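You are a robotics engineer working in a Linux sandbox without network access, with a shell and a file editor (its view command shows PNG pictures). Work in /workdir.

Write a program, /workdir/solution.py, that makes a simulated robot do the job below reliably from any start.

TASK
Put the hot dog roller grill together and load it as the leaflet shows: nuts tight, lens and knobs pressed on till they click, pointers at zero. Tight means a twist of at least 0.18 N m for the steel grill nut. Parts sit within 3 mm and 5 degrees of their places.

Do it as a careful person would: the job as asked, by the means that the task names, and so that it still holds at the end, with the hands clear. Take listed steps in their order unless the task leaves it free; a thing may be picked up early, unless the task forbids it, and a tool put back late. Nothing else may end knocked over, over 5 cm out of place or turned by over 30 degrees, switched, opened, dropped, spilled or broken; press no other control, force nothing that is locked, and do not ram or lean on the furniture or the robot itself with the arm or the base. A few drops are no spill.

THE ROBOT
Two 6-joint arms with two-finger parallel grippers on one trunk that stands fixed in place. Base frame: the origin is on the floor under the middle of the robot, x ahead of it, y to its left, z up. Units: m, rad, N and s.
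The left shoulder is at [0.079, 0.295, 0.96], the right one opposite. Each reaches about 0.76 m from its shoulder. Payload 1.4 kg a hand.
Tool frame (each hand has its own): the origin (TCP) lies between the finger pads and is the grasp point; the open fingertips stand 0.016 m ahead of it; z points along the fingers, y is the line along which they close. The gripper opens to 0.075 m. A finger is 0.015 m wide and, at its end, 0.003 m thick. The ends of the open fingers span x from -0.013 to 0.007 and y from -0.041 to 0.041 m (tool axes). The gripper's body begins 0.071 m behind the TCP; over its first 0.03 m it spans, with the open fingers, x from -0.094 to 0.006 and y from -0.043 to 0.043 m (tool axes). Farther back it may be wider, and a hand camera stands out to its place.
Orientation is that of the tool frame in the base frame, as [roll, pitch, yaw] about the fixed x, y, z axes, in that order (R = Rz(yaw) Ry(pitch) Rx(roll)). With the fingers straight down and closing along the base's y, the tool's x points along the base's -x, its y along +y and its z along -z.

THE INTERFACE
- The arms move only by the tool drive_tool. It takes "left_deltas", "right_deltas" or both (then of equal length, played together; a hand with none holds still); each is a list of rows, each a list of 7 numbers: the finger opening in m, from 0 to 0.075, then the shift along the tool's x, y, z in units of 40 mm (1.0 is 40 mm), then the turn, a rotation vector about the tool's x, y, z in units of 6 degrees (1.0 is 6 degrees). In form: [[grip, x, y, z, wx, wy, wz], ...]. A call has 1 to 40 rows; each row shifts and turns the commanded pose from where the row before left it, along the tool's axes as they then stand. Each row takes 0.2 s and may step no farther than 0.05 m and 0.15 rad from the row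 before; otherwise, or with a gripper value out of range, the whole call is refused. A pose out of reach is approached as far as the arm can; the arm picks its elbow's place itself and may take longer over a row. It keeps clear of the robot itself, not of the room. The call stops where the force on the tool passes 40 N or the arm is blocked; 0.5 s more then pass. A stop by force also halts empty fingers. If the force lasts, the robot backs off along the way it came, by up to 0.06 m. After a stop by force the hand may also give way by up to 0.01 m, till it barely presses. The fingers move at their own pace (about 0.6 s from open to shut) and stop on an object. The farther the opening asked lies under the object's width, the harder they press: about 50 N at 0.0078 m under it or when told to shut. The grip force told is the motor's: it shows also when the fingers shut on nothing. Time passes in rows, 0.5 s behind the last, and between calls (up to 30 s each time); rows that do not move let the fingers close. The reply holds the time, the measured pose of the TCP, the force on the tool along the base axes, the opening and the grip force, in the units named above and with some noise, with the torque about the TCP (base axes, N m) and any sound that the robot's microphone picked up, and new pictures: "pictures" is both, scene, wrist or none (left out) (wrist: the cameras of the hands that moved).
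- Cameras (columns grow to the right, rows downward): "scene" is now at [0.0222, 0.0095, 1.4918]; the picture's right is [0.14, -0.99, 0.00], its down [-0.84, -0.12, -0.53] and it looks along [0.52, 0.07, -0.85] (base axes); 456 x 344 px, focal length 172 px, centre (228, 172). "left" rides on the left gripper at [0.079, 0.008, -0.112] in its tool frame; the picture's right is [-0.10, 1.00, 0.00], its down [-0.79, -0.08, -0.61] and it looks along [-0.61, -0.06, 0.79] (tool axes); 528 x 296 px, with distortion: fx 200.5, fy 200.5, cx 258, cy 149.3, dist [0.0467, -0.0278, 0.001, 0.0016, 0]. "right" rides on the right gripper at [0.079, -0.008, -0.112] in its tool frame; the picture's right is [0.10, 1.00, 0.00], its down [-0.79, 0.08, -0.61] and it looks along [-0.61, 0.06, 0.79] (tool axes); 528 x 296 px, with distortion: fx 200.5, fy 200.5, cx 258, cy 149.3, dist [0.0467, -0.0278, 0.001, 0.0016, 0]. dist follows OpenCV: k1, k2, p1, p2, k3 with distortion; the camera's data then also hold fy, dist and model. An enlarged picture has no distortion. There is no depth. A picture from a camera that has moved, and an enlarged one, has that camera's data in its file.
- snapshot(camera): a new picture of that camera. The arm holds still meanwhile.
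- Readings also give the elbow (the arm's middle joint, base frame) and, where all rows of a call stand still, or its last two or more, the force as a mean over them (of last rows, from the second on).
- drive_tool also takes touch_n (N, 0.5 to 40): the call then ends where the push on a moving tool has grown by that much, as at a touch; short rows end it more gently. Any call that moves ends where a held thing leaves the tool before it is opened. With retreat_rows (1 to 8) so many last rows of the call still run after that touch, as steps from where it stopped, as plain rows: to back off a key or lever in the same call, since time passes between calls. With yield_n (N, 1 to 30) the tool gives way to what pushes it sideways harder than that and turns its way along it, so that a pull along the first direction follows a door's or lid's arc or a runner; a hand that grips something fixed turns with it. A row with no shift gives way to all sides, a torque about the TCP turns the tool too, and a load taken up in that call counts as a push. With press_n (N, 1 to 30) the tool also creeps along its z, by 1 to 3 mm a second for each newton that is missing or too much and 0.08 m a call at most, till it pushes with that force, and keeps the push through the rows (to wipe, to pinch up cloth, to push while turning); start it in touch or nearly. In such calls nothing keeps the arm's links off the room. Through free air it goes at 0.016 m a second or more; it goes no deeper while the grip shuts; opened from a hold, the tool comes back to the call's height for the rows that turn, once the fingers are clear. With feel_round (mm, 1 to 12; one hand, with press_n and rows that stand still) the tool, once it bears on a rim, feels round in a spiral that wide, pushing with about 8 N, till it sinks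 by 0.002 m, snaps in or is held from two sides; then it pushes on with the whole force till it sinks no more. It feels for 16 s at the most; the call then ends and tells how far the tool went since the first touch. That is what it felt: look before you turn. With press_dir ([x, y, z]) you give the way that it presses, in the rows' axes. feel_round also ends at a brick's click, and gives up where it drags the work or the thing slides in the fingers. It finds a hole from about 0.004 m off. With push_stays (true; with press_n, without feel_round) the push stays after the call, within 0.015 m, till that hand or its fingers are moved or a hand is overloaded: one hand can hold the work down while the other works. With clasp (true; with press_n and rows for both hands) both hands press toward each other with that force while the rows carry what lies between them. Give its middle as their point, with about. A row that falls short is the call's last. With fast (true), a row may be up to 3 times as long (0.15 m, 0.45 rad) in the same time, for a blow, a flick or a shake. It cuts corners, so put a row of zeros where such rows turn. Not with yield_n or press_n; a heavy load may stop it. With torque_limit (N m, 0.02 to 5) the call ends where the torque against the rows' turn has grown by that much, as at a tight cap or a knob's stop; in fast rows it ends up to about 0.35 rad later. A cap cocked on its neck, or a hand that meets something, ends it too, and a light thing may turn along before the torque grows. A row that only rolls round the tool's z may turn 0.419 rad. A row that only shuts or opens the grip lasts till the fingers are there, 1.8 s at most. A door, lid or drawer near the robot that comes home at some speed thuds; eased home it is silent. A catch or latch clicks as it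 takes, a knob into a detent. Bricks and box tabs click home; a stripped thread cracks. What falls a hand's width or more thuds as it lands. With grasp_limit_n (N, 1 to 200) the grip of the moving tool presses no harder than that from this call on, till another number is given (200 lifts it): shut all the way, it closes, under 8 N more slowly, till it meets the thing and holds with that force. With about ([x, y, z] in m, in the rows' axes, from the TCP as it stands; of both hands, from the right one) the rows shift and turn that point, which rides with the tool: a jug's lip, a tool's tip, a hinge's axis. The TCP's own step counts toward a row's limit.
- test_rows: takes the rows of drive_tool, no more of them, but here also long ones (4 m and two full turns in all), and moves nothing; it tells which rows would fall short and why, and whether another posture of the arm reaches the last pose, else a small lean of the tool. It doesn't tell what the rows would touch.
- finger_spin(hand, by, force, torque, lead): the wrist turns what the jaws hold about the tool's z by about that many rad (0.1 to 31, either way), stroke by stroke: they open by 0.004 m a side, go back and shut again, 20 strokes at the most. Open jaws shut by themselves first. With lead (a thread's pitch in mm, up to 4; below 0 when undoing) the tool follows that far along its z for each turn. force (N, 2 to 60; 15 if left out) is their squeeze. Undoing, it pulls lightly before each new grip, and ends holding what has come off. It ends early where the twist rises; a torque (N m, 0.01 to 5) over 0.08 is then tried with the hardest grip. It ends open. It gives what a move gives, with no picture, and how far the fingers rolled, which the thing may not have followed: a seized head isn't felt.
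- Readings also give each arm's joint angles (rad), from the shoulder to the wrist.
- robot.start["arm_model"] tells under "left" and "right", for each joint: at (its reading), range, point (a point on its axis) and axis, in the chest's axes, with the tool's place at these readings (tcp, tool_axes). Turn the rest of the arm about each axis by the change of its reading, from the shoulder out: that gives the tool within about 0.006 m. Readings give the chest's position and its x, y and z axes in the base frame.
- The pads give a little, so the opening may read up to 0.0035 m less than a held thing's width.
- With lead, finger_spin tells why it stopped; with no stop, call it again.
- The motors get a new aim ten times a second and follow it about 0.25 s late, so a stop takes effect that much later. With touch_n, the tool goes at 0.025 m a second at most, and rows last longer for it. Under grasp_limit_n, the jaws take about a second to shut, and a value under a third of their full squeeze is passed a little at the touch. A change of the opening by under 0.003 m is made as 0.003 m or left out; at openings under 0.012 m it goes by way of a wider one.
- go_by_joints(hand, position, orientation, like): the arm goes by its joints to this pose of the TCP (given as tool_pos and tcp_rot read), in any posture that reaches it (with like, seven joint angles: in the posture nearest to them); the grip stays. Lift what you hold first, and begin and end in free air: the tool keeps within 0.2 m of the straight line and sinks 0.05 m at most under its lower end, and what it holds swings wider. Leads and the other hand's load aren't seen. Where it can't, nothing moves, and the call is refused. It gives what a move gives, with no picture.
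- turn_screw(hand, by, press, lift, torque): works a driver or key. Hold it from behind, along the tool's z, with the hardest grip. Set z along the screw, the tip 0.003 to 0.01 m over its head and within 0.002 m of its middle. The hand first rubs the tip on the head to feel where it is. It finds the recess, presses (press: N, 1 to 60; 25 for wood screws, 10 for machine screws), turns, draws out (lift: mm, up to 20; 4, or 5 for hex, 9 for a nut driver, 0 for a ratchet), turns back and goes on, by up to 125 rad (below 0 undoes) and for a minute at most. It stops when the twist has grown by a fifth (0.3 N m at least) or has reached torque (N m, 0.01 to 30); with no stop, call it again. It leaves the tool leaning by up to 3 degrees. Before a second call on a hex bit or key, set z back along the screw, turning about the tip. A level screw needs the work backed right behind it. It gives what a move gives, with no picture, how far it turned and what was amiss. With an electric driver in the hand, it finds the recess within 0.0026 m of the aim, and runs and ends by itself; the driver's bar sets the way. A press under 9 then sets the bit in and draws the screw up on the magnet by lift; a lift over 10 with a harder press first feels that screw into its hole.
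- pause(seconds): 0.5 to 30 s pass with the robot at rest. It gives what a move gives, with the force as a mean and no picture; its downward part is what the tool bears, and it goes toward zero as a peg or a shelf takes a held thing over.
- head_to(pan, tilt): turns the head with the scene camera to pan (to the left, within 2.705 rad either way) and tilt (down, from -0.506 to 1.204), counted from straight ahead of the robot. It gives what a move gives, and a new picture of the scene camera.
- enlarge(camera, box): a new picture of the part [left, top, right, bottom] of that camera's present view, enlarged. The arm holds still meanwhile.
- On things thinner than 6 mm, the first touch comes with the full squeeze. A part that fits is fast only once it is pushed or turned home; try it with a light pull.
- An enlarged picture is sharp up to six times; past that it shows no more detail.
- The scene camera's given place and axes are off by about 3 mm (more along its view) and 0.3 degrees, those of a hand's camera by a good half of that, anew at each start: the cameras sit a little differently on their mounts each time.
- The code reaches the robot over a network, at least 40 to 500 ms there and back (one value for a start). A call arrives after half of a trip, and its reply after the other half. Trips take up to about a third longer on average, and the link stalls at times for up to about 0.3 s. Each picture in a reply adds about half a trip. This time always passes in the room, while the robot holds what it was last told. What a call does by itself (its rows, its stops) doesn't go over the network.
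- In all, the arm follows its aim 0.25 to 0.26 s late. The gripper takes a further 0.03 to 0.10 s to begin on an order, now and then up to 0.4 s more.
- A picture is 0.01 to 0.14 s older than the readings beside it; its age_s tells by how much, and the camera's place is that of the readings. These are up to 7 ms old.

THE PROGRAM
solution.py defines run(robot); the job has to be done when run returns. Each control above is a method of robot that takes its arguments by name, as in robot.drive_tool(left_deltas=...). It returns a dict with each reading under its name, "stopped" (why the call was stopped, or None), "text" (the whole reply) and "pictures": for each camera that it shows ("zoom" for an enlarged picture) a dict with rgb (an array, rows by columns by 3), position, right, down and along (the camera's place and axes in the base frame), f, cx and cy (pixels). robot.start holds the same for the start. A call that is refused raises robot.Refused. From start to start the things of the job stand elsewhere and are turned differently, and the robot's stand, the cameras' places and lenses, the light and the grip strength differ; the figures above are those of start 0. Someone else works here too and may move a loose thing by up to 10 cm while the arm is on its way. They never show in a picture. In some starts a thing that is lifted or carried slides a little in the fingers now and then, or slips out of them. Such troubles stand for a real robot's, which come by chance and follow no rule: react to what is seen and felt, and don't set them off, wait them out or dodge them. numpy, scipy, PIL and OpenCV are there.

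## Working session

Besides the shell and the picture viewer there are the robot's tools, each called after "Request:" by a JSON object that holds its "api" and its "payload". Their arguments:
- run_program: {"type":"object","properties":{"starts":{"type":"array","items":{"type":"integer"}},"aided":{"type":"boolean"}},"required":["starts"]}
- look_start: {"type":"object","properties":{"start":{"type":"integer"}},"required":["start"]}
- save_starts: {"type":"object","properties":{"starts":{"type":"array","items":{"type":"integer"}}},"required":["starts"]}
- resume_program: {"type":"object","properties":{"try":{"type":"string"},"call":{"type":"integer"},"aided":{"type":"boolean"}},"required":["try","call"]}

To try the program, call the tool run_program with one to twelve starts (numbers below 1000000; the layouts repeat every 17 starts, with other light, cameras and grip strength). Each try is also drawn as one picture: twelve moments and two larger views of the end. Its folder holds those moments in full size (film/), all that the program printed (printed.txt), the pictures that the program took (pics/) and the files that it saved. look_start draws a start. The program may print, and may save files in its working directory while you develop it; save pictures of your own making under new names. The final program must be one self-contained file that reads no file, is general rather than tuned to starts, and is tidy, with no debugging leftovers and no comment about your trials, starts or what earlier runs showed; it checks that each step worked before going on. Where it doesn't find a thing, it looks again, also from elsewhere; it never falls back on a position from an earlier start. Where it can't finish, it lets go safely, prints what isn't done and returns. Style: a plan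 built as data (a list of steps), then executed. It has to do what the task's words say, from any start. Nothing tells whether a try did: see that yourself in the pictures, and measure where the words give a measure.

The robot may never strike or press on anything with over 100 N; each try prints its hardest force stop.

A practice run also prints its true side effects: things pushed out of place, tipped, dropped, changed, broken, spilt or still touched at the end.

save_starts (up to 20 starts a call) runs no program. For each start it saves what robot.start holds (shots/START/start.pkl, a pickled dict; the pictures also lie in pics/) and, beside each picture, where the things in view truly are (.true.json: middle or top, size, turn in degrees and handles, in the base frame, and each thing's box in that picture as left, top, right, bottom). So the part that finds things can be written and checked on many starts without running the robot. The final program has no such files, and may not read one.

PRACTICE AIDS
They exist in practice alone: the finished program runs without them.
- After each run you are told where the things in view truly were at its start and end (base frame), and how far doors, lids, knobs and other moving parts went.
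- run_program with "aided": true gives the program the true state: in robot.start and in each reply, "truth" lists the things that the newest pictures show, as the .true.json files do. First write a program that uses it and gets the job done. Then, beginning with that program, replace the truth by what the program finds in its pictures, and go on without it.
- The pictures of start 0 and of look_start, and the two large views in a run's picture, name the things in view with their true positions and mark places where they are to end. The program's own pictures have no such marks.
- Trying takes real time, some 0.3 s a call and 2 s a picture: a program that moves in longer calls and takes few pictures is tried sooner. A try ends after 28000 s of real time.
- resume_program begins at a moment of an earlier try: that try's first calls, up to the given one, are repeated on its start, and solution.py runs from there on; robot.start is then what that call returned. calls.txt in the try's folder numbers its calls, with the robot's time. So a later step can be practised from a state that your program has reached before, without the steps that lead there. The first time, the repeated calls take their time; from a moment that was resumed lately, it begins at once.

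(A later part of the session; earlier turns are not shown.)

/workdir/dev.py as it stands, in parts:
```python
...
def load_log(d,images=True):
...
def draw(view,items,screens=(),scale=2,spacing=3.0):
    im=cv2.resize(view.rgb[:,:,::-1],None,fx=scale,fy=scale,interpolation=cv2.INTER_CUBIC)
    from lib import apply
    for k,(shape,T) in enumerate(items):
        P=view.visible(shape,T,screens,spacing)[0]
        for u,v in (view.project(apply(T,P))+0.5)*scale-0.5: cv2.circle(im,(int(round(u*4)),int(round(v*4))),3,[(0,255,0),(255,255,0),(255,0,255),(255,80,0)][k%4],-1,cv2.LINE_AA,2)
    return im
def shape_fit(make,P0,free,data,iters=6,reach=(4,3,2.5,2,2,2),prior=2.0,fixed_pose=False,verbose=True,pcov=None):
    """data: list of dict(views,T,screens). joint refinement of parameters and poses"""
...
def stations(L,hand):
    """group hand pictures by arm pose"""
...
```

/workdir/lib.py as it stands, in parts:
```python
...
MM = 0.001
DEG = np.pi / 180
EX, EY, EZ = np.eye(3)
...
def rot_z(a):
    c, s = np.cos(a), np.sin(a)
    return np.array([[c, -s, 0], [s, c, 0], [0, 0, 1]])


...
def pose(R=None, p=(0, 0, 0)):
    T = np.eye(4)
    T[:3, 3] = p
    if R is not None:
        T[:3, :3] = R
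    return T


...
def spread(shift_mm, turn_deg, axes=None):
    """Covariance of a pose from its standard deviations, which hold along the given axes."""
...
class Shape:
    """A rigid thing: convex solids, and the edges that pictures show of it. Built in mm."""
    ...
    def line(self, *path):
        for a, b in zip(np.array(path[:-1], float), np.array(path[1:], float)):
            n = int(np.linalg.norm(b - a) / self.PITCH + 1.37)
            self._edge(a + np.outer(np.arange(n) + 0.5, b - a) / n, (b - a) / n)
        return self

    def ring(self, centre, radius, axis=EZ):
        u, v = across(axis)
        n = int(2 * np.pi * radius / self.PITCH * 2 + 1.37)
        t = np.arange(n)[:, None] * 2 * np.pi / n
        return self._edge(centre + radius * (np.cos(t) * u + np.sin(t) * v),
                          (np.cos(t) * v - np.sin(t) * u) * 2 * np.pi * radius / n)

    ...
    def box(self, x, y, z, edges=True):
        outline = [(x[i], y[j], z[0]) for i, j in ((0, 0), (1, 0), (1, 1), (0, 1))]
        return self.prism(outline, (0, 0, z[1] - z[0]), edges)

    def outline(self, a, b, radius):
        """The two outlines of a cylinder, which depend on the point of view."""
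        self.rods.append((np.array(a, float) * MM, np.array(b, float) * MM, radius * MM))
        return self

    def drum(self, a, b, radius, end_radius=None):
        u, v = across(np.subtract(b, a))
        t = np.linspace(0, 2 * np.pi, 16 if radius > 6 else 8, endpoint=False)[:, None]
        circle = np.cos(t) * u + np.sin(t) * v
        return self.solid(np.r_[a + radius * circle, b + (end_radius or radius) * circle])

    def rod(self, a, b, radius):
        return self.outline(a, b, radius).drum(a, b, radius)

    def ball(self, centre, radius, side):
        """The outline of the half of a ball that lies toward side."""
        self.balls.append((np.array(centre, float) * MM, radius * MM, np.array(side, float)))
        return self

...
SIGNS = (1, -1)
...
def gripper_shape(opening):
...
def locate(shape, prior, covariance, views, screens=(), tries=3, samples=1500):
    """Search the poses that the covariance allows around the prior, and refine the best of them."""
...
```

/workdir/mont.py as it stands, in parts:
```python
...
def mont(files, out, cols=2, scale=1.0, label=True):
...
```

```bash
cd /workdir && cat dev.py mont.py mklib.sh exp/common.py exp/e5.py fitgrill.py
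```

```text
import sys, glob, json, pickle, os, numpy as np, cv2
from mont import mont
np.set_printoptions(precision=4,suppress=True,linewidth=200)
def load_pic(path):
    p=json.load(open(path.replace('.png','.json'))); p['rgb']=cv2.imread(path)[:,:,::-1].copy(); p['file']=path; return p
def rundir(n): return n if isinstance(n,str) and '/' in n else sorted(glob.glob(f'/workdir/runs/{int(n):03d}_*'))[0]
def load_log(d,images=True):
    d=rundir(d); out=[]
    with open(d+'/log.pkl','rb') as f:
        while True:
            try: out.append(pickle.load(f))
            except (EOFError,pickle.UnpicklingError): break
    files={}
    for f in sorted(glob.glob(d+'/pics/*.png'),key=lambda f:int(os.path.basename(f).split('_')[0])): files.setdefault(f.split('_')[-1][:-4],[]).append(f)
    for n,name,k,r in out:
        for c,p in r.get('pictures',{}).items():
            if files.get(c):
                p['file']=files[c].pop(0)
                if images: p['rgb']=cv2.imread(p['file'])[:,:,::-1].copy()
    return out
def ray(p,u,v):
    return np.array(p['position']), np.array(p['right'])*(u-p['cx'])/p['f']+np.array(p['down'])*(v-p['cy'])/p['f']+np.array(p['along'])
def hit(p,u,v,ax,val):
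    o,d=ray(p,u,v); return o+d*(val-o[ax])/d[ax]
def draw(view,items,screens=(),scale=2,spacing=3.0):
    im=cv2.resize(view.rgb[:,:,::-1],None,fx=scale,fy=scale,interpolation=cv2.INTER_CUBIC)
    from lib import apply
    for k,(shape,T) in enumerate(items):
        P=view.visible(shape,T,screens,spacing)[0]
        for u,v in (view.project(apply(T,P))+0.5)*scale-0.5: cv2.circle(im,(int(round(u*4)),int(round(v*4))),3,[(0,255,0),(255,255,0),(255,0,255),(255,80,0)][k%4],-1,cv2.LINE_AA,2)
    return im
def shape_fit(make,P0,free,data,iters=6,reach=(4,3,2.5,2,2,2),prior=2.0,fixed_pose=False,verbose=True,pcov=None):
    """data: list of dict(views,T,screens). joint refinement of parameters and poses"""
    import lib
    from lib import apply,inv,pixel_rates,nudged,refine,spread
    P=dict(P0)
    for it in range(iters):
        S=make(P); Sd=[make({**P,k:P[k]+1e-3}) for k in free]; H=np.eye(len(free))/prior**2; g=-np.array([P[k]-P0[k] for k in free])/prior**2; sh=[]
        r=reach[min(it,len(reach)-1)]
        for d in data:
            cov=d.get('cov',spread(20,10)); fit=refine(S,d['T'],d['views'],d.get('prior',d['T']),cov,d['screens'],(r+1,r,r)); T=d['T']=fit.T; d['share']=fit.share; sh.append(fit.share)
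            Js=[];es=[];ws=[]
            for v in d['views']:
                pts,st,keep=v.visible(S,T,d['screens'],4.0)
                if not len(pts): continue
                eye=apply(inv(T),v.camera[:3,3]); W=apply(T,pts); px,n,_=v.normals(W,st@T[:3,:3].T); e,c=v.nearest_edges(px,n,r)
                Jp=pixel_rates(v,W,px,n,T[:3,3]); cols=[]; n0=len(S.edges(eye)[0])
                for s in Sd:
                    q=s.edges(eye)[0]
                    cols.append(((q[keep]-pts)@T[:3,:3].T*Jp[:,:3]).sum(1)/1e-3 if len(q)==n0 else np.zeros(len(keep)))
                Js.append(np.c_[np.array(cols).T,Jp]); es.append(e); ws.append(c/(1+(e/(.4*r))**2)**2)
            if not Js: continue
            J=np.concatenate(Js); e=np.concatenate(es); w=np.concatenate(ws); A=J.T@(J*w[:,None]); b=J.T@(w*e); m=len(free)
            Ci=np.linalg.inv(A[m:,m:]+np.linalg.inv(cov)); b2=b[m:]-np.linalg.inv(cov)@lib.offset(d.get('prior',T),T)
            H+=A[:m,:m]-A[:m,m:]@Ci@A[m:,:m]; g+=b[:m]-A[:m,m:]@Ci@b2
        dx=np.linalg.solve(H,g)*1.3
        for k,x in zip(free,dx): P[k]+=x
        if verbose and it in(0,iters-1): print(it,'share',np.mean(sh).round(3),'max step',np.abs(dx).max().round(2))
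    sd=np.sqrt(np.diag(np.linalg.inv(H)))
    if verbose: print(' '.join(f'{k}={P[k]:.2f}'+(f'({s:.2f})' if s>0.15 else '') for k,s in zip(free,sd)))
    return P
def stations(L,hand):
    """group hand pictures by arm pose"""
    sys.path.insert(0,'/workdir/src'); import kin0, lib
    out=[]
    for n,name,k,r in L:
        if hand+'_tool_pos' in r and (hand+'_deltas' in k or n==0):
            out.append(dict(tool=kin0.read_pose(r,hand),q=kin0.read_q(r,hand),open=r[hand+'_gripper_width'],views=[],reply=r))
        for c,p in r['pictures'].items():
            if c==hand or (c=='zoom' and k['camera']==hand):
                v=lib.View(p); v.file=p['file']; v.wide=c!='zoom'; out[-1]['views'].append(v)
    return [s for s in out if s['views']]
import sys, cv2, numpy as np
def mont(files, out, cols=2, scale=1.0, label=True):
    ims=[]
    for f in files:
        im = cv2.imread(f) if isinstance(f,str) else f
        if scale!=1: im=cv2.resize(im,None,fx=scale,fy=scale,interpolation=cv2.INTER_CUBIC if scale>1 else cv2.INTER_AREA)
        if label and isinstance(f,str): cv2.putText(im,'/'.join(f.split('/')[-3:]).replace('/pics','').replace('.png',''),(3,12),0,0.4,(0,255,0),1)
        ims.append(im)
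    h=max(i.shape[0] for i in ims); w=max(i.shape[1] for i in ims)
    rows=(len(ims)+cols-1)//cols
    M=np.zeros((rows*h,cols*w,3),np.uint8)
    for k,i in enumerate(ims):
        r,c=divmod(k,cols); M[r*h:r*h+i.shape[0],c*w:c*w+i.shape[1]]=i
    cv2.imwrite(out,M)
if __name__=='__main__':
    mont(sys.argv[4:], sys.argv[1], int(sys.argv[2]), float(sys.argv[3]))
cat src/[a-y]_*.py > lib.py
np.set_printoptions(precision=4,suppress=True,linewidth=200)
class Rec:
    """dev recorder"""
    def __init__(s,robot):
        s.r=robot; s.start=robot.start; s.Refused=robot.Refused; s.f=open('log.pkl','wb'); s.n=0; s.dump('start',{},robot.start)
    def dump(s,name,k,r):
        d={a:b for a,b in r.items() if a!='pictures'}
        d['pictures']={c:{a:b for a,b in p.items() if a!='rgb'} for c,p in r.get('pictures',{}).items()}
        pickle.dump((s.n,name,k,d),s.f); s.f.flush()
    def __getattr__(s,name):
        def call(**k):
            r=getattr(s.r,name)(**k); s.n+=1; s.dump(name,k,r); return r
        return call
class H:
    def __init__(s,robot,h):
        s.r=robot; s.h=h; s.cmd=read_pose(robot.start,h); s.g=0.075; s.last=robot.start
    def go(s,T,g=None,step=0.03,**k):
        if g is not None: s.g=g
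        if ik(s.h,T) is None: print('no ik',T[:3,3]); return None
        rows=rows_between(s.cmd,T,s.g,step)
        s.last=s.r.drive_tool(**{s.h+'_deltas':rows},**k); s.cmd=T.copy()
        if s.last['stopped']: print('stopped',s.last['stopped'])
        return s.last
    def zoom(s,P,z):
        T=read_pose(s.last,s.h); sg=SIDE[s.h]
        C=T@pose(np.array([[-0.097*sg,-0.787,-0.609],[0.995,-0.077*sg,-0.06*sg],[0,-0.612,0.791]]),[0.079,0.008*sg,-0.112])
        x=(inv(C)@np.r_[P,1])[:3]; u=258+200.5*x[0]/x[2]; v=149.3+200.5*x[1]/x[2]
        w,hh=528/z,296/z; l=np.clip(u-w/2,0,528-w); t=np.clip(v-hh/2,0,296-hh)
        return s.r.enlarge(camera=s.h,box=[int(l),int(t),int(l+w),int(t+hh)])
def tool(p,yaw=0,tilt=0,lean=0): return pose(Rz(np.radians(yaw))@DOWN@Ry(-np.radians(tilt))@Rx(np.radians(lean)),p)
def jmove(A,q1,g=None,**k):
    q0=ik(A.h,A.cmd); n=int(np.abs(q1-q0).max()/0.1)+1; rows=[]; T=A.cmd
    if g is not None: A.g=g
    for i in range(1,n+1):
        U=fk(A.h,q0+(q1-q0)*i/n); rows+=rows_between(T,U,A.g,0.048,0.148); T=U
    for i in range(0,len(rows),40):
        A.last=A.r.drive_tool(**{A.h+'_deltas':rows[i:i+40]},**(k if i+40>=len(rows) else {}))
        if A.last['stopped']: print(A.last['stopped'])
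    A.cmd=T
def szoom(robot,P,z):
    p=robot.start['pictures']['scene']; c=np.array([p['right'],p['down'],p['along']])@(P-p['position']); u,v=c[:2]/c[2]*p['f']+[p['cx'],p['cy']]
    w,h=456/z,344/z; l=np.clip(u-w/2,0,456-w); t=np.clip(v-h/2,0,344-h)
    return robot.enlarge(camera='scene',box=[int(l),int(t),int(l+w),int(t+h)])
def run(robot):
    robot=Rec(robot); arms={h:H(robot,h) for h in SIDE}; L,R=arms['left'],arms['right']
    tr=lambda n:[np.array(t['centre']) for t in robot.start['truth'] if t['name']==n]
    park=np.array([-1.0,-0.3,2.0,1.4,1.57,0])
    for h,A in arms.items():
        jmove(A,ik(h,tool([.36,.3*SIDE[h],1.0]))); A.zoom(A.cmd[:3,3]+[0,0,.01],2); jmove(A,park)
    robot.snapshot(camera='scene')
    for P in ([.57,.015,.8],[.40,.03,.75],[.47,.33,.75],[.7,.33,.75],[.47,-.28,.76],[.72,-.32,.75]): szoom(robot,np.array(P),4.5)
    def look(A,P,back,up,yaw,tilt,zs,lean=0):
        T=tool(P+rot_z(yaw*DEG)@[-back,0,up],yaw,tilt,lean); q=ik(A.h,T)
        if q is None: print('noik',P,yaw,tilt); return
        qa=ik(A.h,shifted(A.cmd,[-.03,0,.06])); qb=ik(A.h,shifted(T,[-.03,0,.06]))
        if qa is not None and A.cmd[2,3]<.9: jmove(A,qa)
        if qb is not None: jmove(A,qb)
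        jmove(A,q)
        for z in zs: A.zoom(P,z)
    k,n=tr('grill knob')[0],tr('steel grill nut')[0]
    look(L,np.array([.47,.3,.76]),0,.12,0,15,[1.5]); look(L,np.array([.40,.3,.76]),0,.07,0,25,[3]); look(L,np.array([.47,.33,.76]),0,.08,-60,15,[1.5])
    look(L,n,.01,.06,0,35,[4]); look(L,k,.01,.06,0,35,[4,1.6]); look(L,np.array([.40,0,.75]),.01,.06,-20,30,[2,4]); look(L,np.array([.40,0,.75]),.0,.09,-20,5,[2,4])
    c=min(tr('axle cover'),key=lambda c:c[0]); look(L,c,.06,.08,0,30,[2]); look(L,c,.06,.13,20,28,[2])
    jmove(L,ik('left',tool([.36,.3,1.0]))); jmove(L,park); jmove(R,ik('right',tool([.36,-.3,1.0])))
    g=tr('splash guard')[0]; w=tr('smoked wiener')[1]; p=tr('black drip pan')[0]
    look(R,w,0,.1,0,15,[1.7]); look(R,w,0,.08,-50,10,[1.7]); look(R,g,.05,.1,0,15,[2]); look(R,g,.04,.10,-60,10,[1.7]); look(R,g,.02,.12,50,10,[1.7])
    look(R,p,.10,.10,0,35,[1.7]); look(R,p,.08,.07,-15,40,[1.7,4])
from dev import *
from models0 import *
S=grill(GP); G=pose(None,(.42,-.335,.74)); c=np.array([.40,-.335,.83])
pr=pose(rot_exp(-np.radians([0.2,3,3.9])),c)@pose(None,-c)@G
data=[]
for st in stations(load_log(5),'right')[1:7]:
    st['screens']=[(gripper(st['open']),st['tool'],2*MM)]
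    fit=locate(S,pr,spread(5,1.5),st['views'][:2],st['screens']); st['T']=fit.T; st['views']=st['views'][1:]; data.append(st); print(round(fit.share,2),end=' ')
v=View(load_pic('runs/003_start0/pics/005_zoom.png')); data.append(dict(views=[v],screens=[],T=locate(S,pose(None,(.57,.015,.74)),spread(4,.3),[v]).T))
free=[k for k in GP if k not in('yo','zs','xb')]
P=shape_fit(grill,GP,free,data,14,(8,8,6,6,5,4,4,3,3,2.5))
pickle.dump(P,open('gp.pkl','wb')); S=grill(P)
print([round(d['share'],2) for d in data], offset(pose(None,(.57,.015,.74)),data[-1]['T'])*[1e3,1e3,1e3,57,57,57])
mont([draw(d['views'][k],[(S,d['T'])],d['screens'],1.2,5) for d,k in ((data[0],3),(data[1],0),(data[1],2),(data[1],1),(data[3],2),(data[3],1),(data[4],2),(data[4],3),(data[5],1))],'v/a.png',3)
```

```bash
cd /workdir && ls runs/008_start4/pics | grep png | tr '\n' ' '; cat shots/0/pics/*scene*.true.json | head -c 3000; ls shots/0 shots/0/pics; python3 - <<'E'
from dev import *
L=load_log('runs/008_start4',False)
for t in L[0][3]['truth']: print(t)
E
```

```text
000_left.png 000_right.png 000_scene.png 002_zoom.png 006_zoom.png 009_scene.png 010_zoom.png 011_zoom.png 012_zoom.png 013_zoom.png 014_zoom.png 015_zoom.png 019_zoom.png 023_zoom.png 029_zoom.png 034_zoom.png 039_zoom.png 040_zoom.png 044_zoom.png 045_zoom.png 050_zoom.png 051_zoom.png 057_zoom.png 061_zoom.png 069_zoom.png 074_zoom.png 079_zoom.png 084_zoom.png 089_zoom.png 093_zoom.png 097_zoom.png 098_zoom.png {"time_s": 0.0, "things": [{"name": "roller grill", "centre": [0.57, 0.015, 0.795], "size": [0.264, 0.215, 0.111], "yaw": -90.0, "tilt": 0, "foot_top_z": [0.74, 0.851], "box": [213, 133, 269, 179]}, {"name": "black drip pan", "centre": [0.71, -0.352, 0.748], "size": [0.172, 0.13, 0.016], "yaw": -79.0, "tilt": 0, "foot_top_z": [0.74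, 0.756], "box": [291, 136, 329, 157]}, {"name": "grill roller", "centre": [0.462, 0.427, 0.76], "size": [0.206, 0.022, 0.022], "yaw": 2.0, "tilt": 11, "foot_top_z": [0.747, 0.773], "box": [152, 160, 163, 184]}, {"name": "grill roller", "centre": [0.463, 0.377, 0.76], "size": [0.206, 0.022, 0.022], "yaw": 2.0, "tilt": 11, "foot_top_z": [0.747, 0.773], "box": [162, 153, 176, 185]}, {"name": "grill roller", "centre": [0.465, 0.327, 0.76], "size": [0.206, 0.022, 0.022], "yaw": 2.0, "tilt": 11, "foot_top_z": [0.747, 0.773], "box": [172, 153, 185, 186]}, {"name": "grill roller", "centre": [0.467, 0.277, 0.76], "size": [0.206, 0.022, 0.022], "yaw": 2.0, "tilt": 11, "foot_top_z": [0.747, 0.773], "box": [182, 163, 190, 187]}, {"name": "grill roller", "centre": [0.468, 0.226, 0.76], "size": [0.206, 0.022, 0.022], "yaw": 2.0, "tilt": 11, "foot_top_z": [0.747, 0.773], "box": [193, 153, 203, 188]}, {"name": "axle cover", "centre": [0.644, 0.315, 0.746], "size": [0.04, 0.152, 0.012], "yaw": -6.0, "tilt": 0, "foot_top_z": [0.74, 0.752], "box": [188, 142, 204, 149]}, {"name": "axle cover", "centre": [0.768, 0.318, 0.746], "size": [0.04, 0.152, 0.012], "yaw": 57.0, "tilt": 0, "foot_top_z": [0.74, 0.752], "box": [189, 119, 206, 132]}, {"name": "splash guard", "centre": [0.475, -0.403, 0.782], "size": [0.18, 0.006, 0.076], "yaw": -7.0, "tilt": 3, "foot_top_z": [0.744, 0.82], "box": [324, 161, 334, 201]}, {"name": "smoked wiener", "centre": [0.468, -0.173, 0.756], "size": [0.15, 0.02, 0.02], "yaw": 0.0, "tilt": 9, "foot_top_z": [0.744, 0.767], "box": [276, 166, 280, 193]}, {"name": "smoked wiener", "centre": [0.468, -0.223, 0.756], "size": [0.15, 0.02, 0.02], "yaw": 0.0, "tilt": 9, "foot_top_z": [0.744, 0.767], "box": [286, 167, 291, 194]}, {"name": "smoked wiener", "centre": [0.468, -0.277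, 0.756], "size": [0.15, 0.02, 0.02], "yaw": 0.0, "tilt": 9, "foot_top_z": [0.744, 0.767], "box": [296, 168, 303, 196]}, {"name": "smoked wiener", "centre": [0.468, -0.323, 0.756], "size": [0.15, 0.02, 0.02], "yaw": 0.0, "tilt": 9, "foot_top_z": [0.744, 0.767], "box": [306, 169, 313, 197]}, {"name": "steel grill nut", "centre": [0.425, 0.138, 0.749], "size": [0.03, 0.03, 0.018], "yaw": -26.0, "tilt": 0, "foot_top_z": [0.74, 0.758]}, {"name": "grill knob", "centre": [0.367, 0.066, 0.751], "size": [0.03, 0.03, 0.022], "yaw": -109.0, "tilt": 0, "foot_top_z": [0.74, 0.762], "box": [224, 189, 230, 196]}]}shots/0:
pics
start.pkl

shots/0/pics:
000_left.json
000_left.png
000_left.true.json
000_right.json
000_right.png
000_right.true.json
000_scene.json
000_scene.png
000_scene.true.json
{'name': 'roller grill', 'centre': [0.569, -0.035, 0.795], 'size': [0.264, 0.215, 0.111], 'yaw': -90.0, 'tilt': 0, 'foot_top_z': [0.74, 0.851]}
{'name': 'black drip pan', 'centre': [0.674, -0.335, 0.748], 'size': [0.172, 0.13, 0.016], 'yaw': 98.0, 'tilt': 0, 'foot_top_z': [0.74, 0.756]}
{'name': 'grill roller', 'centre': [0.494, 0.4, 0.76], 'size': [0.206, 0.022, 0.022], 'yaw': 0.0, 'tilt': 11, 'foot_top_z': [0.747, 0.773]}
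{'name': 'grill roller', 'centre': [0.494, 0.35, 0.76], 'size': [0.206, 0.022, 0.022], 'yaw': 0.0, 'tilt': 11, 'foot_top_z': [0.747, 0.773]}
{'name': 'grill roller', 'centre': [0.495, 0.3, 0.76], 'size': [0.206, 0.022, 0.022], 'yaw': 0.0, 'tilt': 11, 'foot_top_z': [0.747, 0.773]}
{'name': 'grill roller', 'centre': [0.495, 0.25, 0.76], 'size': [0.206, 0.022, 0.022], 'yaw': 0.0, 'tilt': 11, 'foot_top_z': [0.747, 0.773]}
{'name': 'grill roller', 'centre': [0.495, 0.198, 0.76], 'size': [0.206, 0.022, 0.022], 'yaw': 0.0, 'tilt': 11, 'foot_top_z': [0.747, 0.773]}
{'name': 'axle cover', 'centre': [0.638, 0.28, 0.746], 'size': [0.04, 0.152, 0.012], 'yaw': 0.0, 'tilt': 0, 'foot_top_z': [0.74, 0.752]}
{'name': 'axle cover', 'centre': [0.731, 0.283, 0.746], 'size': [0.04, 0.152, 0.012], 'yaw': 1.0, 'tilt': 0, 'foot_top_z': [0.74, 0.752]}
{'name': 'splash guard', 'centre': [0.474, -0.455, 0.782], 'size': [0.18, 0.006, 0.076], 'yaw': 2.0, 'tilt': 3, 'foot_top_z': [0.744, 0.82]}
{'name': 'smoked wiener', 'centre': [0.452, -0.216, 0.756], 'size': [0.15, 0.02, 0.02], 'yaw': 1.0, 'tilt': 9, 'foot_top_z': [0.744, 0.767]}
{'name': 'smoked wiener', 'centre': [0.453, -0.266, 0.756], 'size': [0.15, 0.02, 0.02], 'yaw': 1.0, 'tilt': 9, 'foot_top_z': [0.744, 0.767]}
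{'name': 'smoked wiener', 'centre': [0.454, -0.319, 0.756], 'size': [0.15, 0.02, 0.02], 'yaw': 1.0, 'tilt': 9, 'foot_top_z': [0.744, 0.767]}
{'name': 'smoked wiener', 'centre': [0.455, -0.366, 0.756], 'size': [0.15, 0.02, 0.02], 'yaw': 1.0, 'tilt': 9, 'foot_top_z': [0.744, 0.767]}
{'name': 'steel grill nut', 'centre': [0.437, 0.143, 0.749], 'size': [0.03, 0.03, 0.018], 'yaw': -72.0, 'tilt': 0, 'foot_top_z': [0.74, 0.758]}
{'name': 'grill knob', 'centre': [0.404, 0.063, 0.751], 'size': [0.03, 0.03, 0.022], 'yaw': -59.0, 'tilt': 0, 'foot_top_z': [0.74, 0.762]}
```

```bash
cd /workdir && python3 mont.py v/a.png 4 0.9 $(ls runs/008_start4/pics/*_zoom.png | sort -V)
```

```text
(no output)
```

View /workdir/v/a.png

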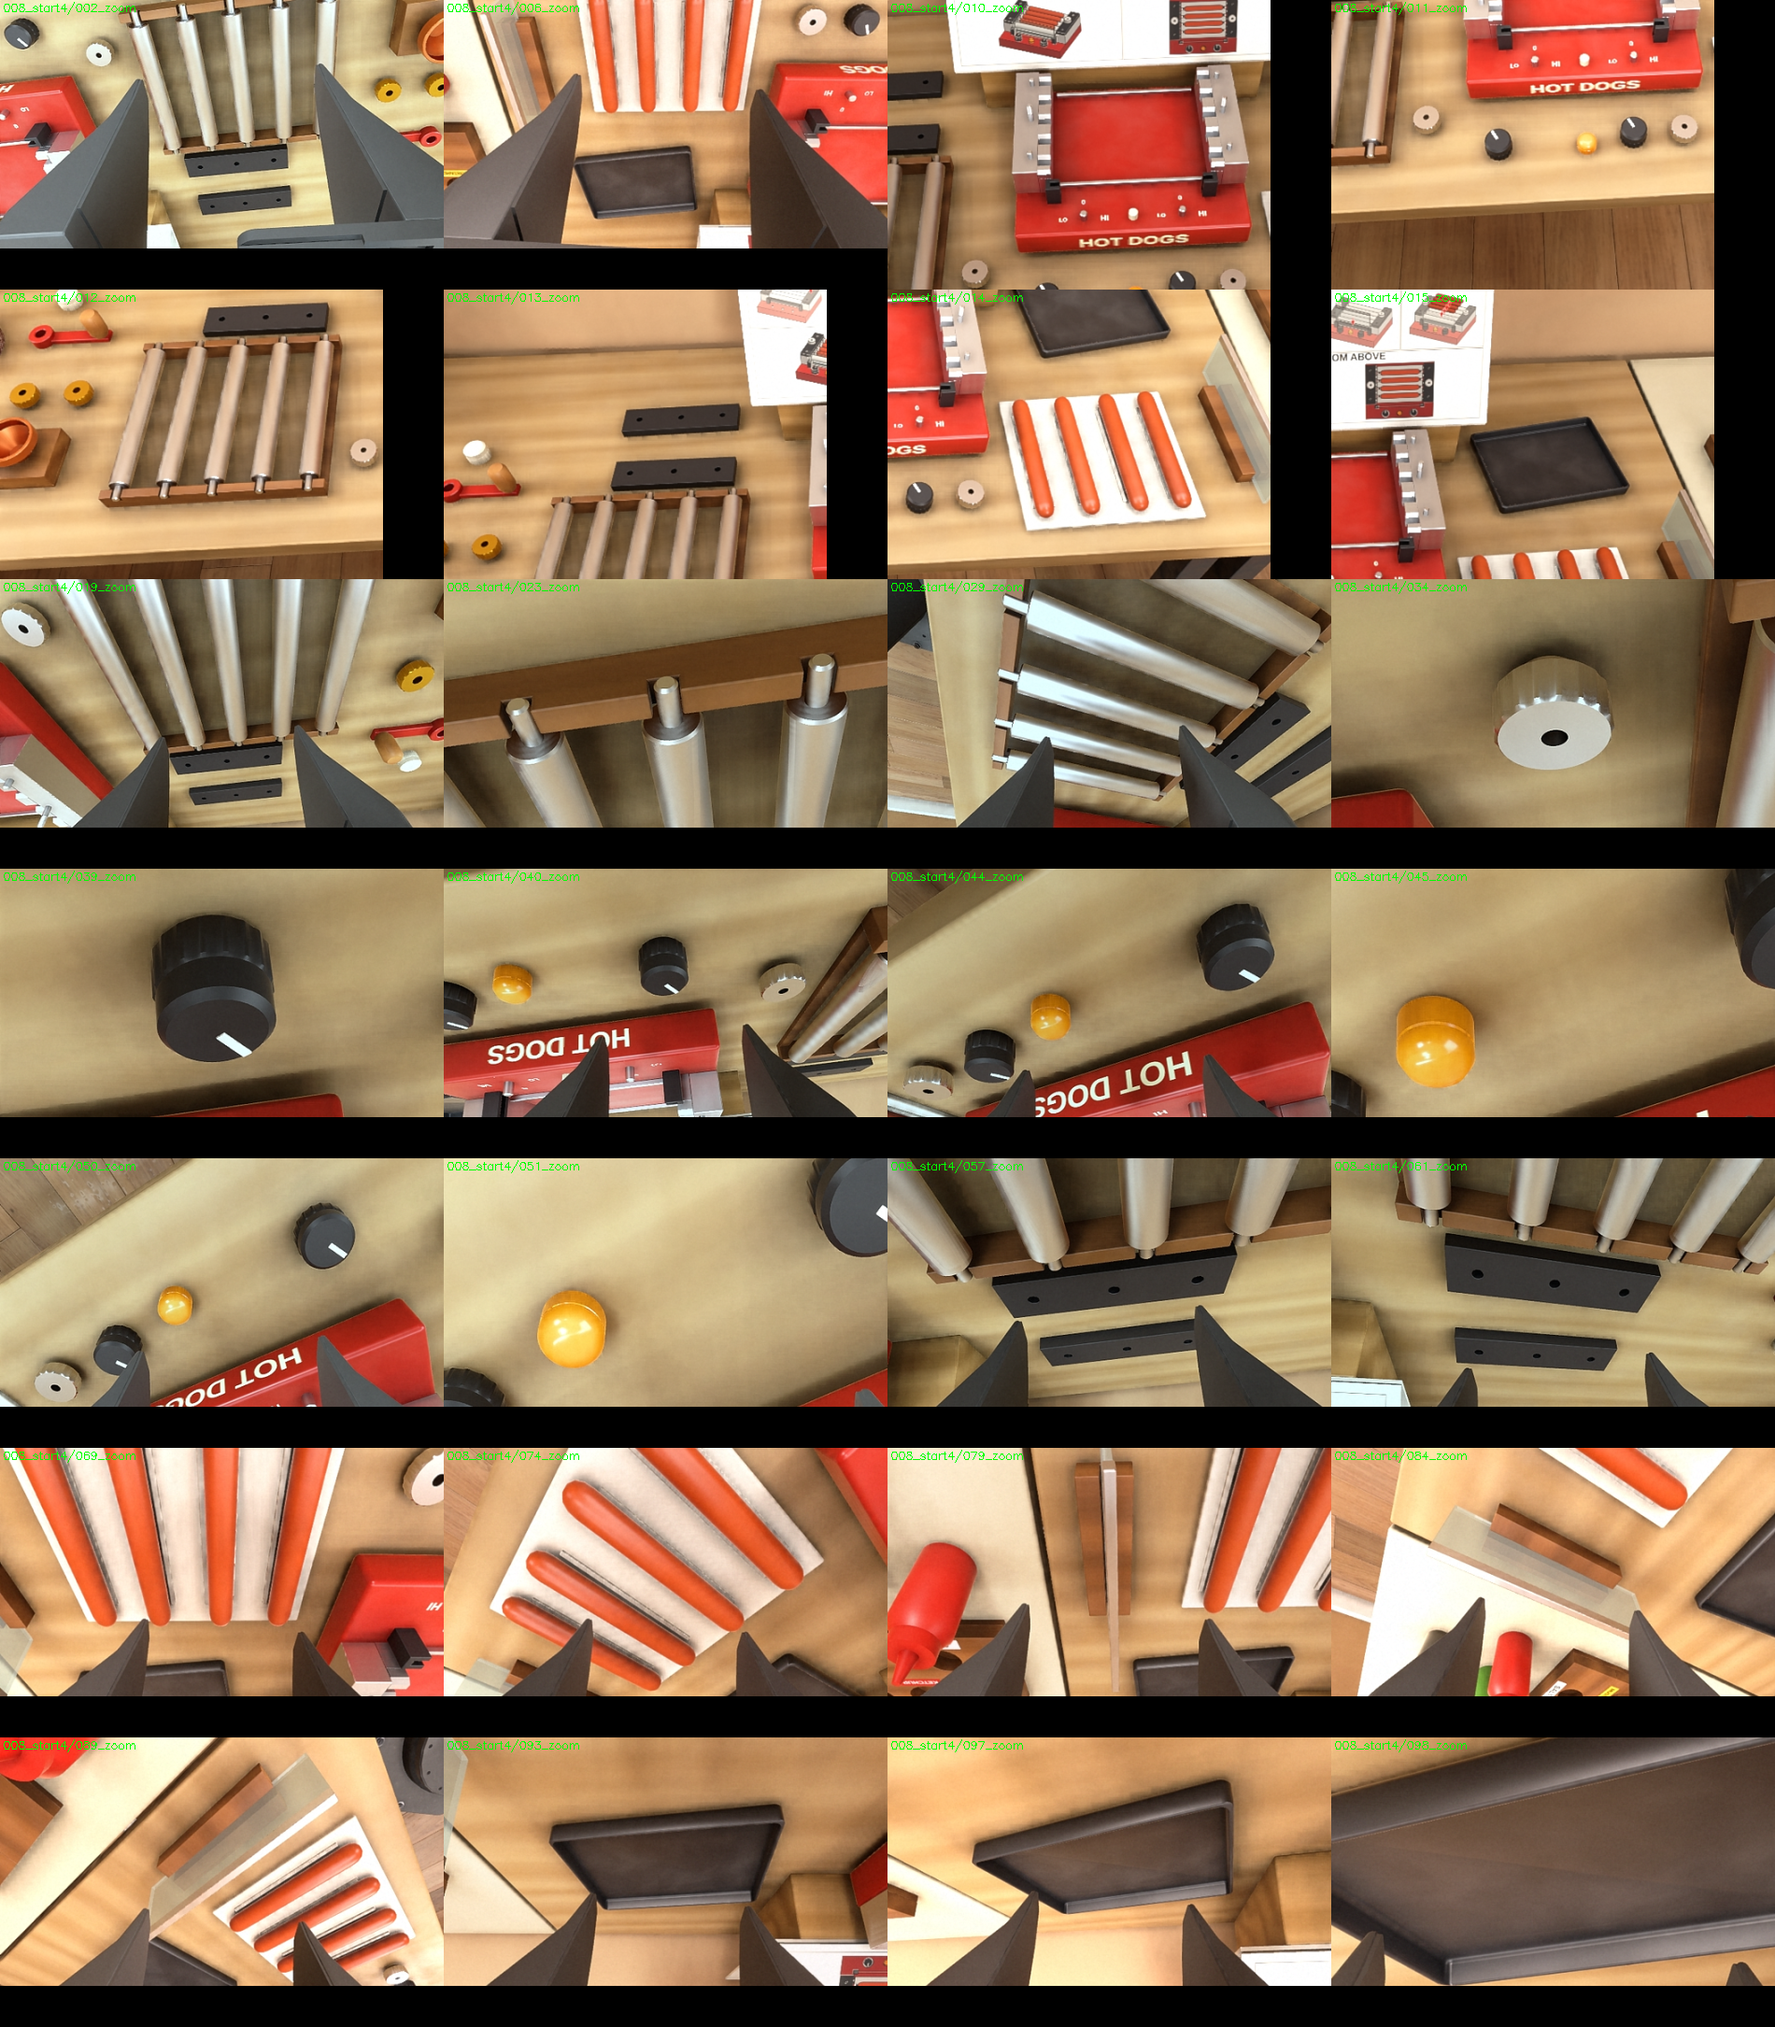

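```bash
cd /workdir && python3 mont.py v/a.png 3 1.2 runs/008_start4/pics/034_zoom.png runs/008_start4/pics/039_zoom.png runs/008_start4/pics/045_zoom.png $(ls runs/008_start9/pics/*_zoom.png | sort -V | sed -n '12,13p;16p') $(ls runs/008_start16/pics/*_zoom.png | sort -V | sed -n '12,13p;16p'); python3 - <<'E'
import json,glob,numpy as np
for s in range(17):
    th={}
    for f in glob.glob(f'shots/{s}/pics/*.true.json'):
        for t in json.load(open(f))['things']: th[(t['name'],tuple(t['centre']))]=t
    o=lambda n:' '.join(f"({t['centre'][0]:.3f},{t['centre'][1]:.3f},{t['yaw']:.0f})" for t in th.values() if t['name']==n)
    print(s,'G',o('roller grill'),'P',o('black drip pan'),'C',o('axle cover'),'Gu',o('splash guard'))
E
```

```text
0 G (0.570,0.015,-90) P (0.710,-0.352,-79) C (0.644,0.315,-6) (0.768,0.318,57) Gu (0.475,-0.403,-7)
1 G (0.557,0.015,-90) P (0.757,-0.343,-18) C (0.647,0.318,-18) (0.747,0.367,-3) Gu (0.495,-0.408,0)
2 G (0.463,0.343,-45) P (0.789,0.213,81) C (0.354,0.762,179) (0.430,0.644,125) Gu (0.671,-0.024,42)
3 G (0.569,-0.035,-90) P (0.753,-0.339,167) C (0.649,0.364,173) (0.773,0.347,77) Gu (0.482,-0.463,1)
4 G (0.569,-0.035,-90) P (0.674,-0.335,98) C (0.638,0.280,0) (0.731,0.283,1) Gu (0.474,-0.455,2)
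5 G (0.420,-0.335,-90) P (0.585,-0.667,-57) C (0.515,-0.030,3) (0.645,0.036,152) Gu (0.378,-0.766,3)
6 G (0.570,0.015,-90) P (0.722,-0.308,22) C (0.788,0.315,-7) (0.680,0.339,178) Gu (0.501,-0.391,3)
7 G (0.570,0.015,-90) P (0.678,-0.287,-165) C (0.635,0.252,9) (0.744,0.392,-163) Gu (0.454,-0.390,4)
8 G (0.549,0.026,-89) P (0.752,-0.342,-168) C (0.671,0.334,-7) (0.748,0.289,-175) Gu (0.507,-0.402,-11)
9 G (0.570,0.015,-90) P (0.688,-0.305,115) C (0.627,0.304,-8) (0.731,0.368,-157) Gu (0.456,-0.412,5)
10 G (0.570,0.015,-90) P (0.734,-0.371,57) C (0.700,0.452,-71) (0.700,0.307,-123) Gu (0.478,-0.389,-4)
11 G (0.570,0.015,-90) P (0.689,-0.293,-166) C (0.634,0.302,3) (0.711,0.344,179) Gu (0.483,-0.403,11)
12 G (0.570,0.115,-90) P (0.678,-0.215,-164) C (0.752,0.513,-137) (0.438,0.564,-93) Gu (0.449,-0.303,-3)
13 G (0.562,0.017,-90) P (0.746,-0.313,-32) C (0.757,0.389,5) (0.616,0.275,-6) Gu (0.449,-0.403,-2)
14 G (0.570,0.015,-90) P (0.702,-0.302,-61) C (0.645,0.280,4) (0.720,0.344,-168) Gu (0.491,-0.392,3)
15 G (0.407,-0.340,-85) P (0.592,-0.653,-65) C (0.625,-0.093,89) (0.607,0.069,142) Gu (0.330,-0.757,1)
16 G (0.570,0.015,-90) P (0.732,-0.287,128) C (0.642,0.303,0) (0.738,0.355,-27) Gu (0.492,-0.395,-3)
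```

View /workdir/v/a.png

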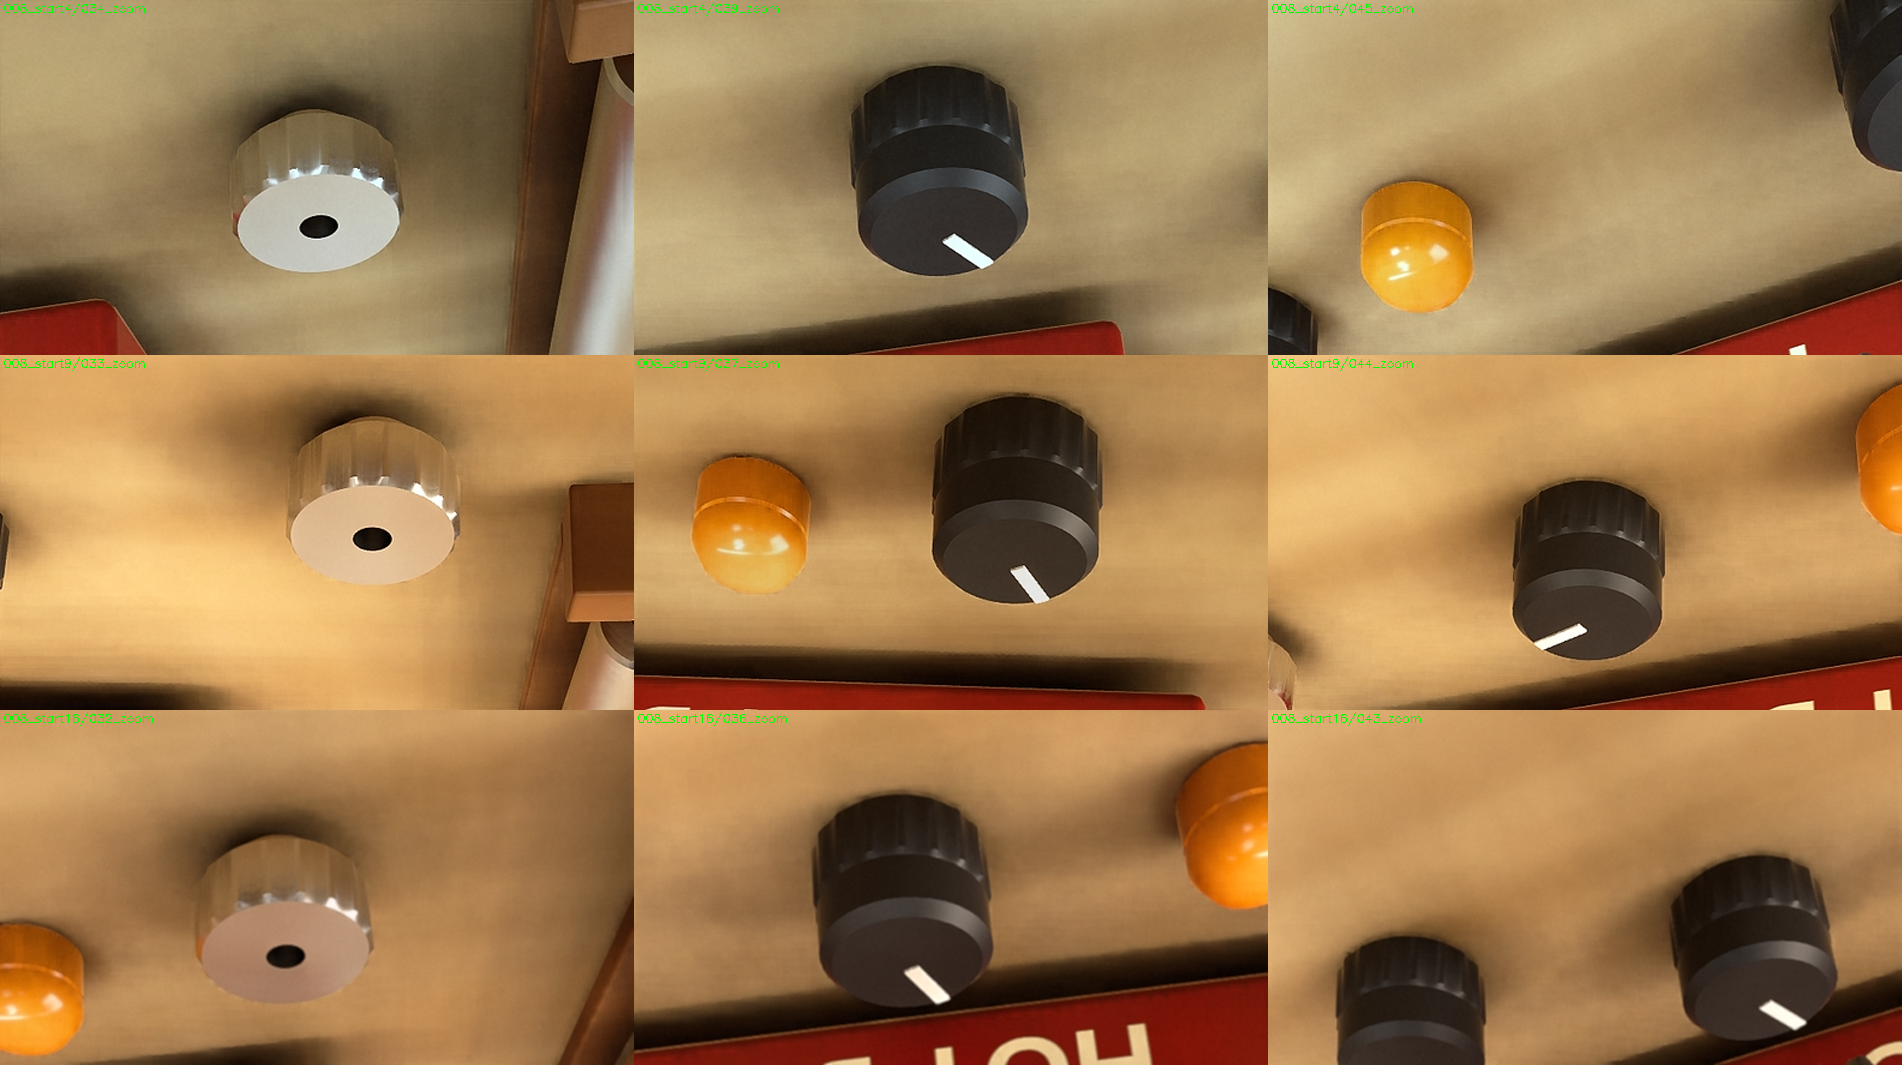

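```bash
cd /workdir && cat > models1.py <<'E'
from lib import *
def Z(z): return np.array([0,0,z],float)
NUT=dict(r=14.7,rt=13.5,rh=3.2,h=18,zb=5.5,rb=9,zc=16.8)
def nut(P):
    s=Shape(); s.outline(Z(P['zb']),Z(P['zc']),P['r']).drum(Z(P['zb']),Z(P['h']),P['r']-.3,P['rt']).drum(Z(0),Z(P['zb']),P['rb'])
    return s.ring(Z(P['h']),P['rt']).ring(Z(P['h']),P['rh']).ring(Z(P['zb']),P['r']).ring(Z(0),P['rb']).outline(Z(0),Z(P['zb']),P['rb'])
KNOB=dict(r=14.8,zs=10.5,ru=13.8,zc=20,rt=12,h=22,p0=3,p1=12,pw=1.1,z0=0.7,zp=22.4)
def knob(P):
    s=Shape(); s.rod(Z(P['z0']),Z(P['zs']),P['r']).rod(Z(P['zs']),Z(P['zc']),P['ru']).drum(Z(P['zc']),Z(P['h']),P['ru'],P['rt'])
    s.ring(Z(P['z0']),P['r']).ring(Z(P['zc']),P['ru']).ring(Z(P['h']),P['rt'])
    a,b,w,z=P['p0'],P['p1'],P['pw'],P['zp']
    return s.line((a,w,z),(b,w,z),(b,-w,z),(a,-w,z),(a,w,z))
LENS=dict(r=10,zs=10,rd=9.7,zd=10,z0=0.0,rs=9.8)
def lens(P):
    s=Shape(); s.rod(Z(P['z0']),Z(P['zs']),P['r']).ring(Z(P['z0']),P['r']).ring(Z(P['zs']),P['rs']).ball(Z(P['zd']),P['rd'],EZ)
    return s.drum(Z(P['zs']),Z(P['zs']+5),9.5,8).drum(Z(P['zs']+5),Z(P['zs']+9),8,3)
COV=dict(l=76,w=20,h=12,r0=3.7,r1=3.7,px=55)
def cover(P):
    s=Shape().box((-P['l'],P['l']),(-P['w'],P['w']),(0,P['h']))
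    for x,r in((0,P['r0']),(P['px'],P['r1']),(-P['px'],P['r1'])): s.ring(np.array([x,0,P['h']]),r)
    return s
ROL=dict(r=11,l=88,ra=4,la=103,c=1)
def X(x): return np.array([x,0,0],float)
def roller(P):
    s=Shape(); l,la,c=P['l'],P['la'],P['c']
    s.rod(X(-l+c),X(l-c),P['r'])
    for j in SIGNS:
        s.rod(X(j*l),X(j*(la-c)),P['ra']).ring(X(j*(l-c)),P['r'],EX).ring(X(j*l),P['r']-c,EX).ring(X(j*(la-c)),P['ra'],EX).ring(X(j*la),P['ra']-c,EX)
    return s
WIE=dict(r=10,l=65)
def wiener(P):
    s=Shape().rod(X(-P['l']),X(P['l']),P['r'])
    for j in SIGNS: s.ball(X(j*P['l']),P['r'],j*EX).drum(X(j*P['l']),X(j*(P['l']+8)),9.5,5)
    return s
GUA=dict(l=90,t=2,h=76,tw=3,th=6,lt=90)
def guard(P):
    return Shape().box((-P['l'],P['l']),(-P['t'],P['t']),(0,P['h']-P['th'])).box((-P['lt'],P['lt']),(-P['tw'],P['tw']),(P['h']-P['th'],P['h']))
PAN=dict(l=86,w=65,h=16,t=2.5,zf=2,c=5,z0=0.5)
def pan(P):
    s=Shape(); l,w,h,t,c=P['l'],P['w'],P['h'],P['t'],P['c']
    s.box((-l+1,l-1),(-w+1,w-1),(0,P['zf']),False)
    for j in SIGNS:
        s.box((-l+2,l-2),(j*(w-t),j*w),(P['z0'],h),False).box((j*(l-t),j*l),(-w+2,w-2),(P['z0'],h),False)
        for d,z in((0,P['z0']),(0,h),(t,h),(t,P['zf'])):
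            s.line((-l+c,j*(w-d),z),(l-c,j*(w-d),z)).line((j*(l-d),-w+c,z),(j*(l-d),w-c,z))
    return s
def carried(C,arm):
    A=np.eye(6); A[:3,3:]=-np.array([[0,-arm[2],arm[1]],[arm[2],0,-arm[0]],[-arm[1],arm[0],0]]); return A@C@A.T
E
cat > fitparts.py <<'E'
from dev import *
from models1 import *
import sys
runs=['runs/008_start4','runs/008_start9','runs/008_start16']
logs=[load_log(r) for r in runs]
def truths(L,name):
    return [t for t in L[0][3]['truth'] if t['name']==name]
def collect(make,P,hand,idx,name,dz,dyaw,pick=None,vs=slice(None),tilt=2.5):
    S=make(P); data=[]
    for L in logs:
        st=stations(L,hand); st=[s for s in st if not s['views'][0].wide][1:]
        for i in idx:
            if i>=len(st): continue
            s=st[i]; ts=truths(L,name); ts=pick(ts) if pick else ts
            for t in ts:
                T=pose(rot_z((t['yaw']+dyaw)*DEG),np.add(t['centre'],[0,0,dz*MM]))
                scr=[(gripper_shape(s['open']),s['tool'],3*MM)]; C=carried(spread(6,tilt),T[:3,3]-s['tool'][:3,3])
                f=locate(S,T,C,s['views'][vs],scr,samples=4000)
                data.append(dict(views=s['views'][vs],T=f.T,prior=T,cov=C,screens=scr,share=f.share))
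    print(name,[round(d['share'],2) for d in data]); return data
def show(make,P,data,out,n=9): 
    S=make(P); mont([draw(d['views'][0],[(S,d['T'])],d['screens'],1.2,5) for d in data[:n]],out,3)
if __name__=='__main__':
  for L in logs: print([[os.path.basename(v.file)[:3] for v in s['views']] for s in stations(L,'left')], [[os.path.basename(v.file)[:3] for v in s['views']] for s in stations(L,'right')])
E
python3 fitparts.py
```

```text
[['000'], ['002'], ['019'], ['023'], ['029'], ['034'], ['039', '040'], ['044', '045'], ['050', '051'], ['057'], ['061']] [['000'], ['006'], ['069'], ['074'], ['079'], ['084'], ['089'], ['093'], ['097', '098']]
[['000'], ['002'], ['017'], ['022'], ['027'], ['033'], ['037', '038'], ['043', '044'], ['049', '050'], ['055'], ['059']] [['000'], ['006'], ['067'], ['072'], ['077'], ['082'], ['087'], ['091'], ['095', '096']]
[['000'], ['002'], ['017'], ['022'], ['027'], ['032'], ['036', '038'], ['042', '043'], ['048', '049'], ['054'], ['058']] [['000'], ['006'], ['066'], ['071'], ['076'], ['081'], ['086'], ['089'], ['094', '095']]
```

```bash
cd /workdir && cat > t1.py <<'E'
from fitparts import *
import time; t=time.time()
ims=[]
def go(make,P,data,free,n=3,reach=(6,6,5,4,4,3,3,2.5)):
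    data=[d for d in data if d['share']>0.25]
    P=shape_fit(make,P,free,data,10,reach); S=make(P)
    ims.extend(draw(d['views'][0],[(S,d['T'])],d['screens'],1.2,5) for d in data[::max(1,len(data)//n)][:n]); return P
go(nut,NUT,collect(nut,NUT,'left',[3],'steel grill nut',-9,0),['rt','rh','zb','rb'])
go(knob,KNOB,collect(knob,KNOB,'left',[4],'grill knob',-11,90,vs=slice(0,1)),['zs','ru','zc','rt','p0','p1','pw'])
go(cover,COV,collect(cover,COV,'left',[7,8],'axle cover',-6,90),['r0','r1','px','h'])
go(roller,ROL,collect(roller,ROL,'left',[0,1,2],'grill roller',0,0,lambda t:t[1:4]),['l','ra','c','r'])
go(pan,PAN,collect(pan,PAN,'right',[5,6],'black drip pan',-8,0),['t','zf','z0','h'])
go(guard,GUA,collect(guard,GUA,'right',[2,3,4],'splash guard',-38,0),['t','th','tw','lt'])
mont(ims,'v/a.png',3); print(time.time()-t)
E
python3 t1.py
```

```text
steel grill nut [np.float64(0.53), np.float64(0.5), np.float64(0.42)]
0 share 0.455 max step 0.45
9 share 0.739 max step 0.01
rt=14.14 rh=3.28 zb=6.34 rb=8.34
grill knob [np.float64(0.56), np.float64(0.56), np.float64(0.54)]
0 share 0.541 max step 0.61
9 share 0.784 max step 0.0
zs=10.50(2.00) ru=14.38 zc=19.92 rt=12.39 p0=3.01(1.98) p1=12.27(0.15) pw=1.52
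axle cover [np.float64(0.71), np.float64(0.88), np.float64(0.88), np.float64(0.84), np.float64(0.77), np.float64(0.89), np.float64(0.87), np.float64(0.88), np.float64(0.69), np.float64(0.8), np.float64(0.73), np.float64(0.73)]
0 share 0.788 max step 1.18
9 share 0.913 max step 0.02
r0=3.53 r1=3.51 px=55.09 h=10.99
grill roller [np.float64(0.6), np.float64(0.72), np.float64(0.74), np.float64(0.7), np.float64(0.7), np.float64(0.67), np.float64(0.8), np.float64(0.77), np.float64(0.79), np.float64(0.65), np.float64(0.42), np.float64(0.69), np.float64(0.32), np.float64(0.72), np.float64(0.74), np.float64(0.84), np.float64(0.79), np.float64(0.78), np.float64(0.68), np.float64(0.47), np.float64(0.59), np.float64(0.51), np.float64(0.67), np.float64(0.61), np.float64(0.77), np.float64(0.61), np.float64(0.66)]
0 share 0.634 max step 0.28
9 share 0.674 max step 0.0
l=88.31 ra=3.91 c=1.03 r=10.85
black drip pan [np.float64(0.63), np.float64(0.6), np.float64(0.68), np.float64(0.56), np.float64(0.55), np.float64(0.51)]
0 share 0.561 max step 0.8
9 share 0.658 max step 0.05
t=1.08 zf=2.64(1.05) z0=1.03(1.05) h=16.53(1.04)
splash guard [np.float64(0.83), np.float64(0.6), np.float64(0.64), np.float64(0.87), np.float64(0.68), np.float64(0.63), np.float64(0.81), np.float64(0.47), np.float64(0.56)]
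0 share 0.632 max step 2.13
9 share 0.714 max step 0.13
t=1.93(0.19) th=10.18 tw=2.80 lt=89.90
20.331871509552002
```

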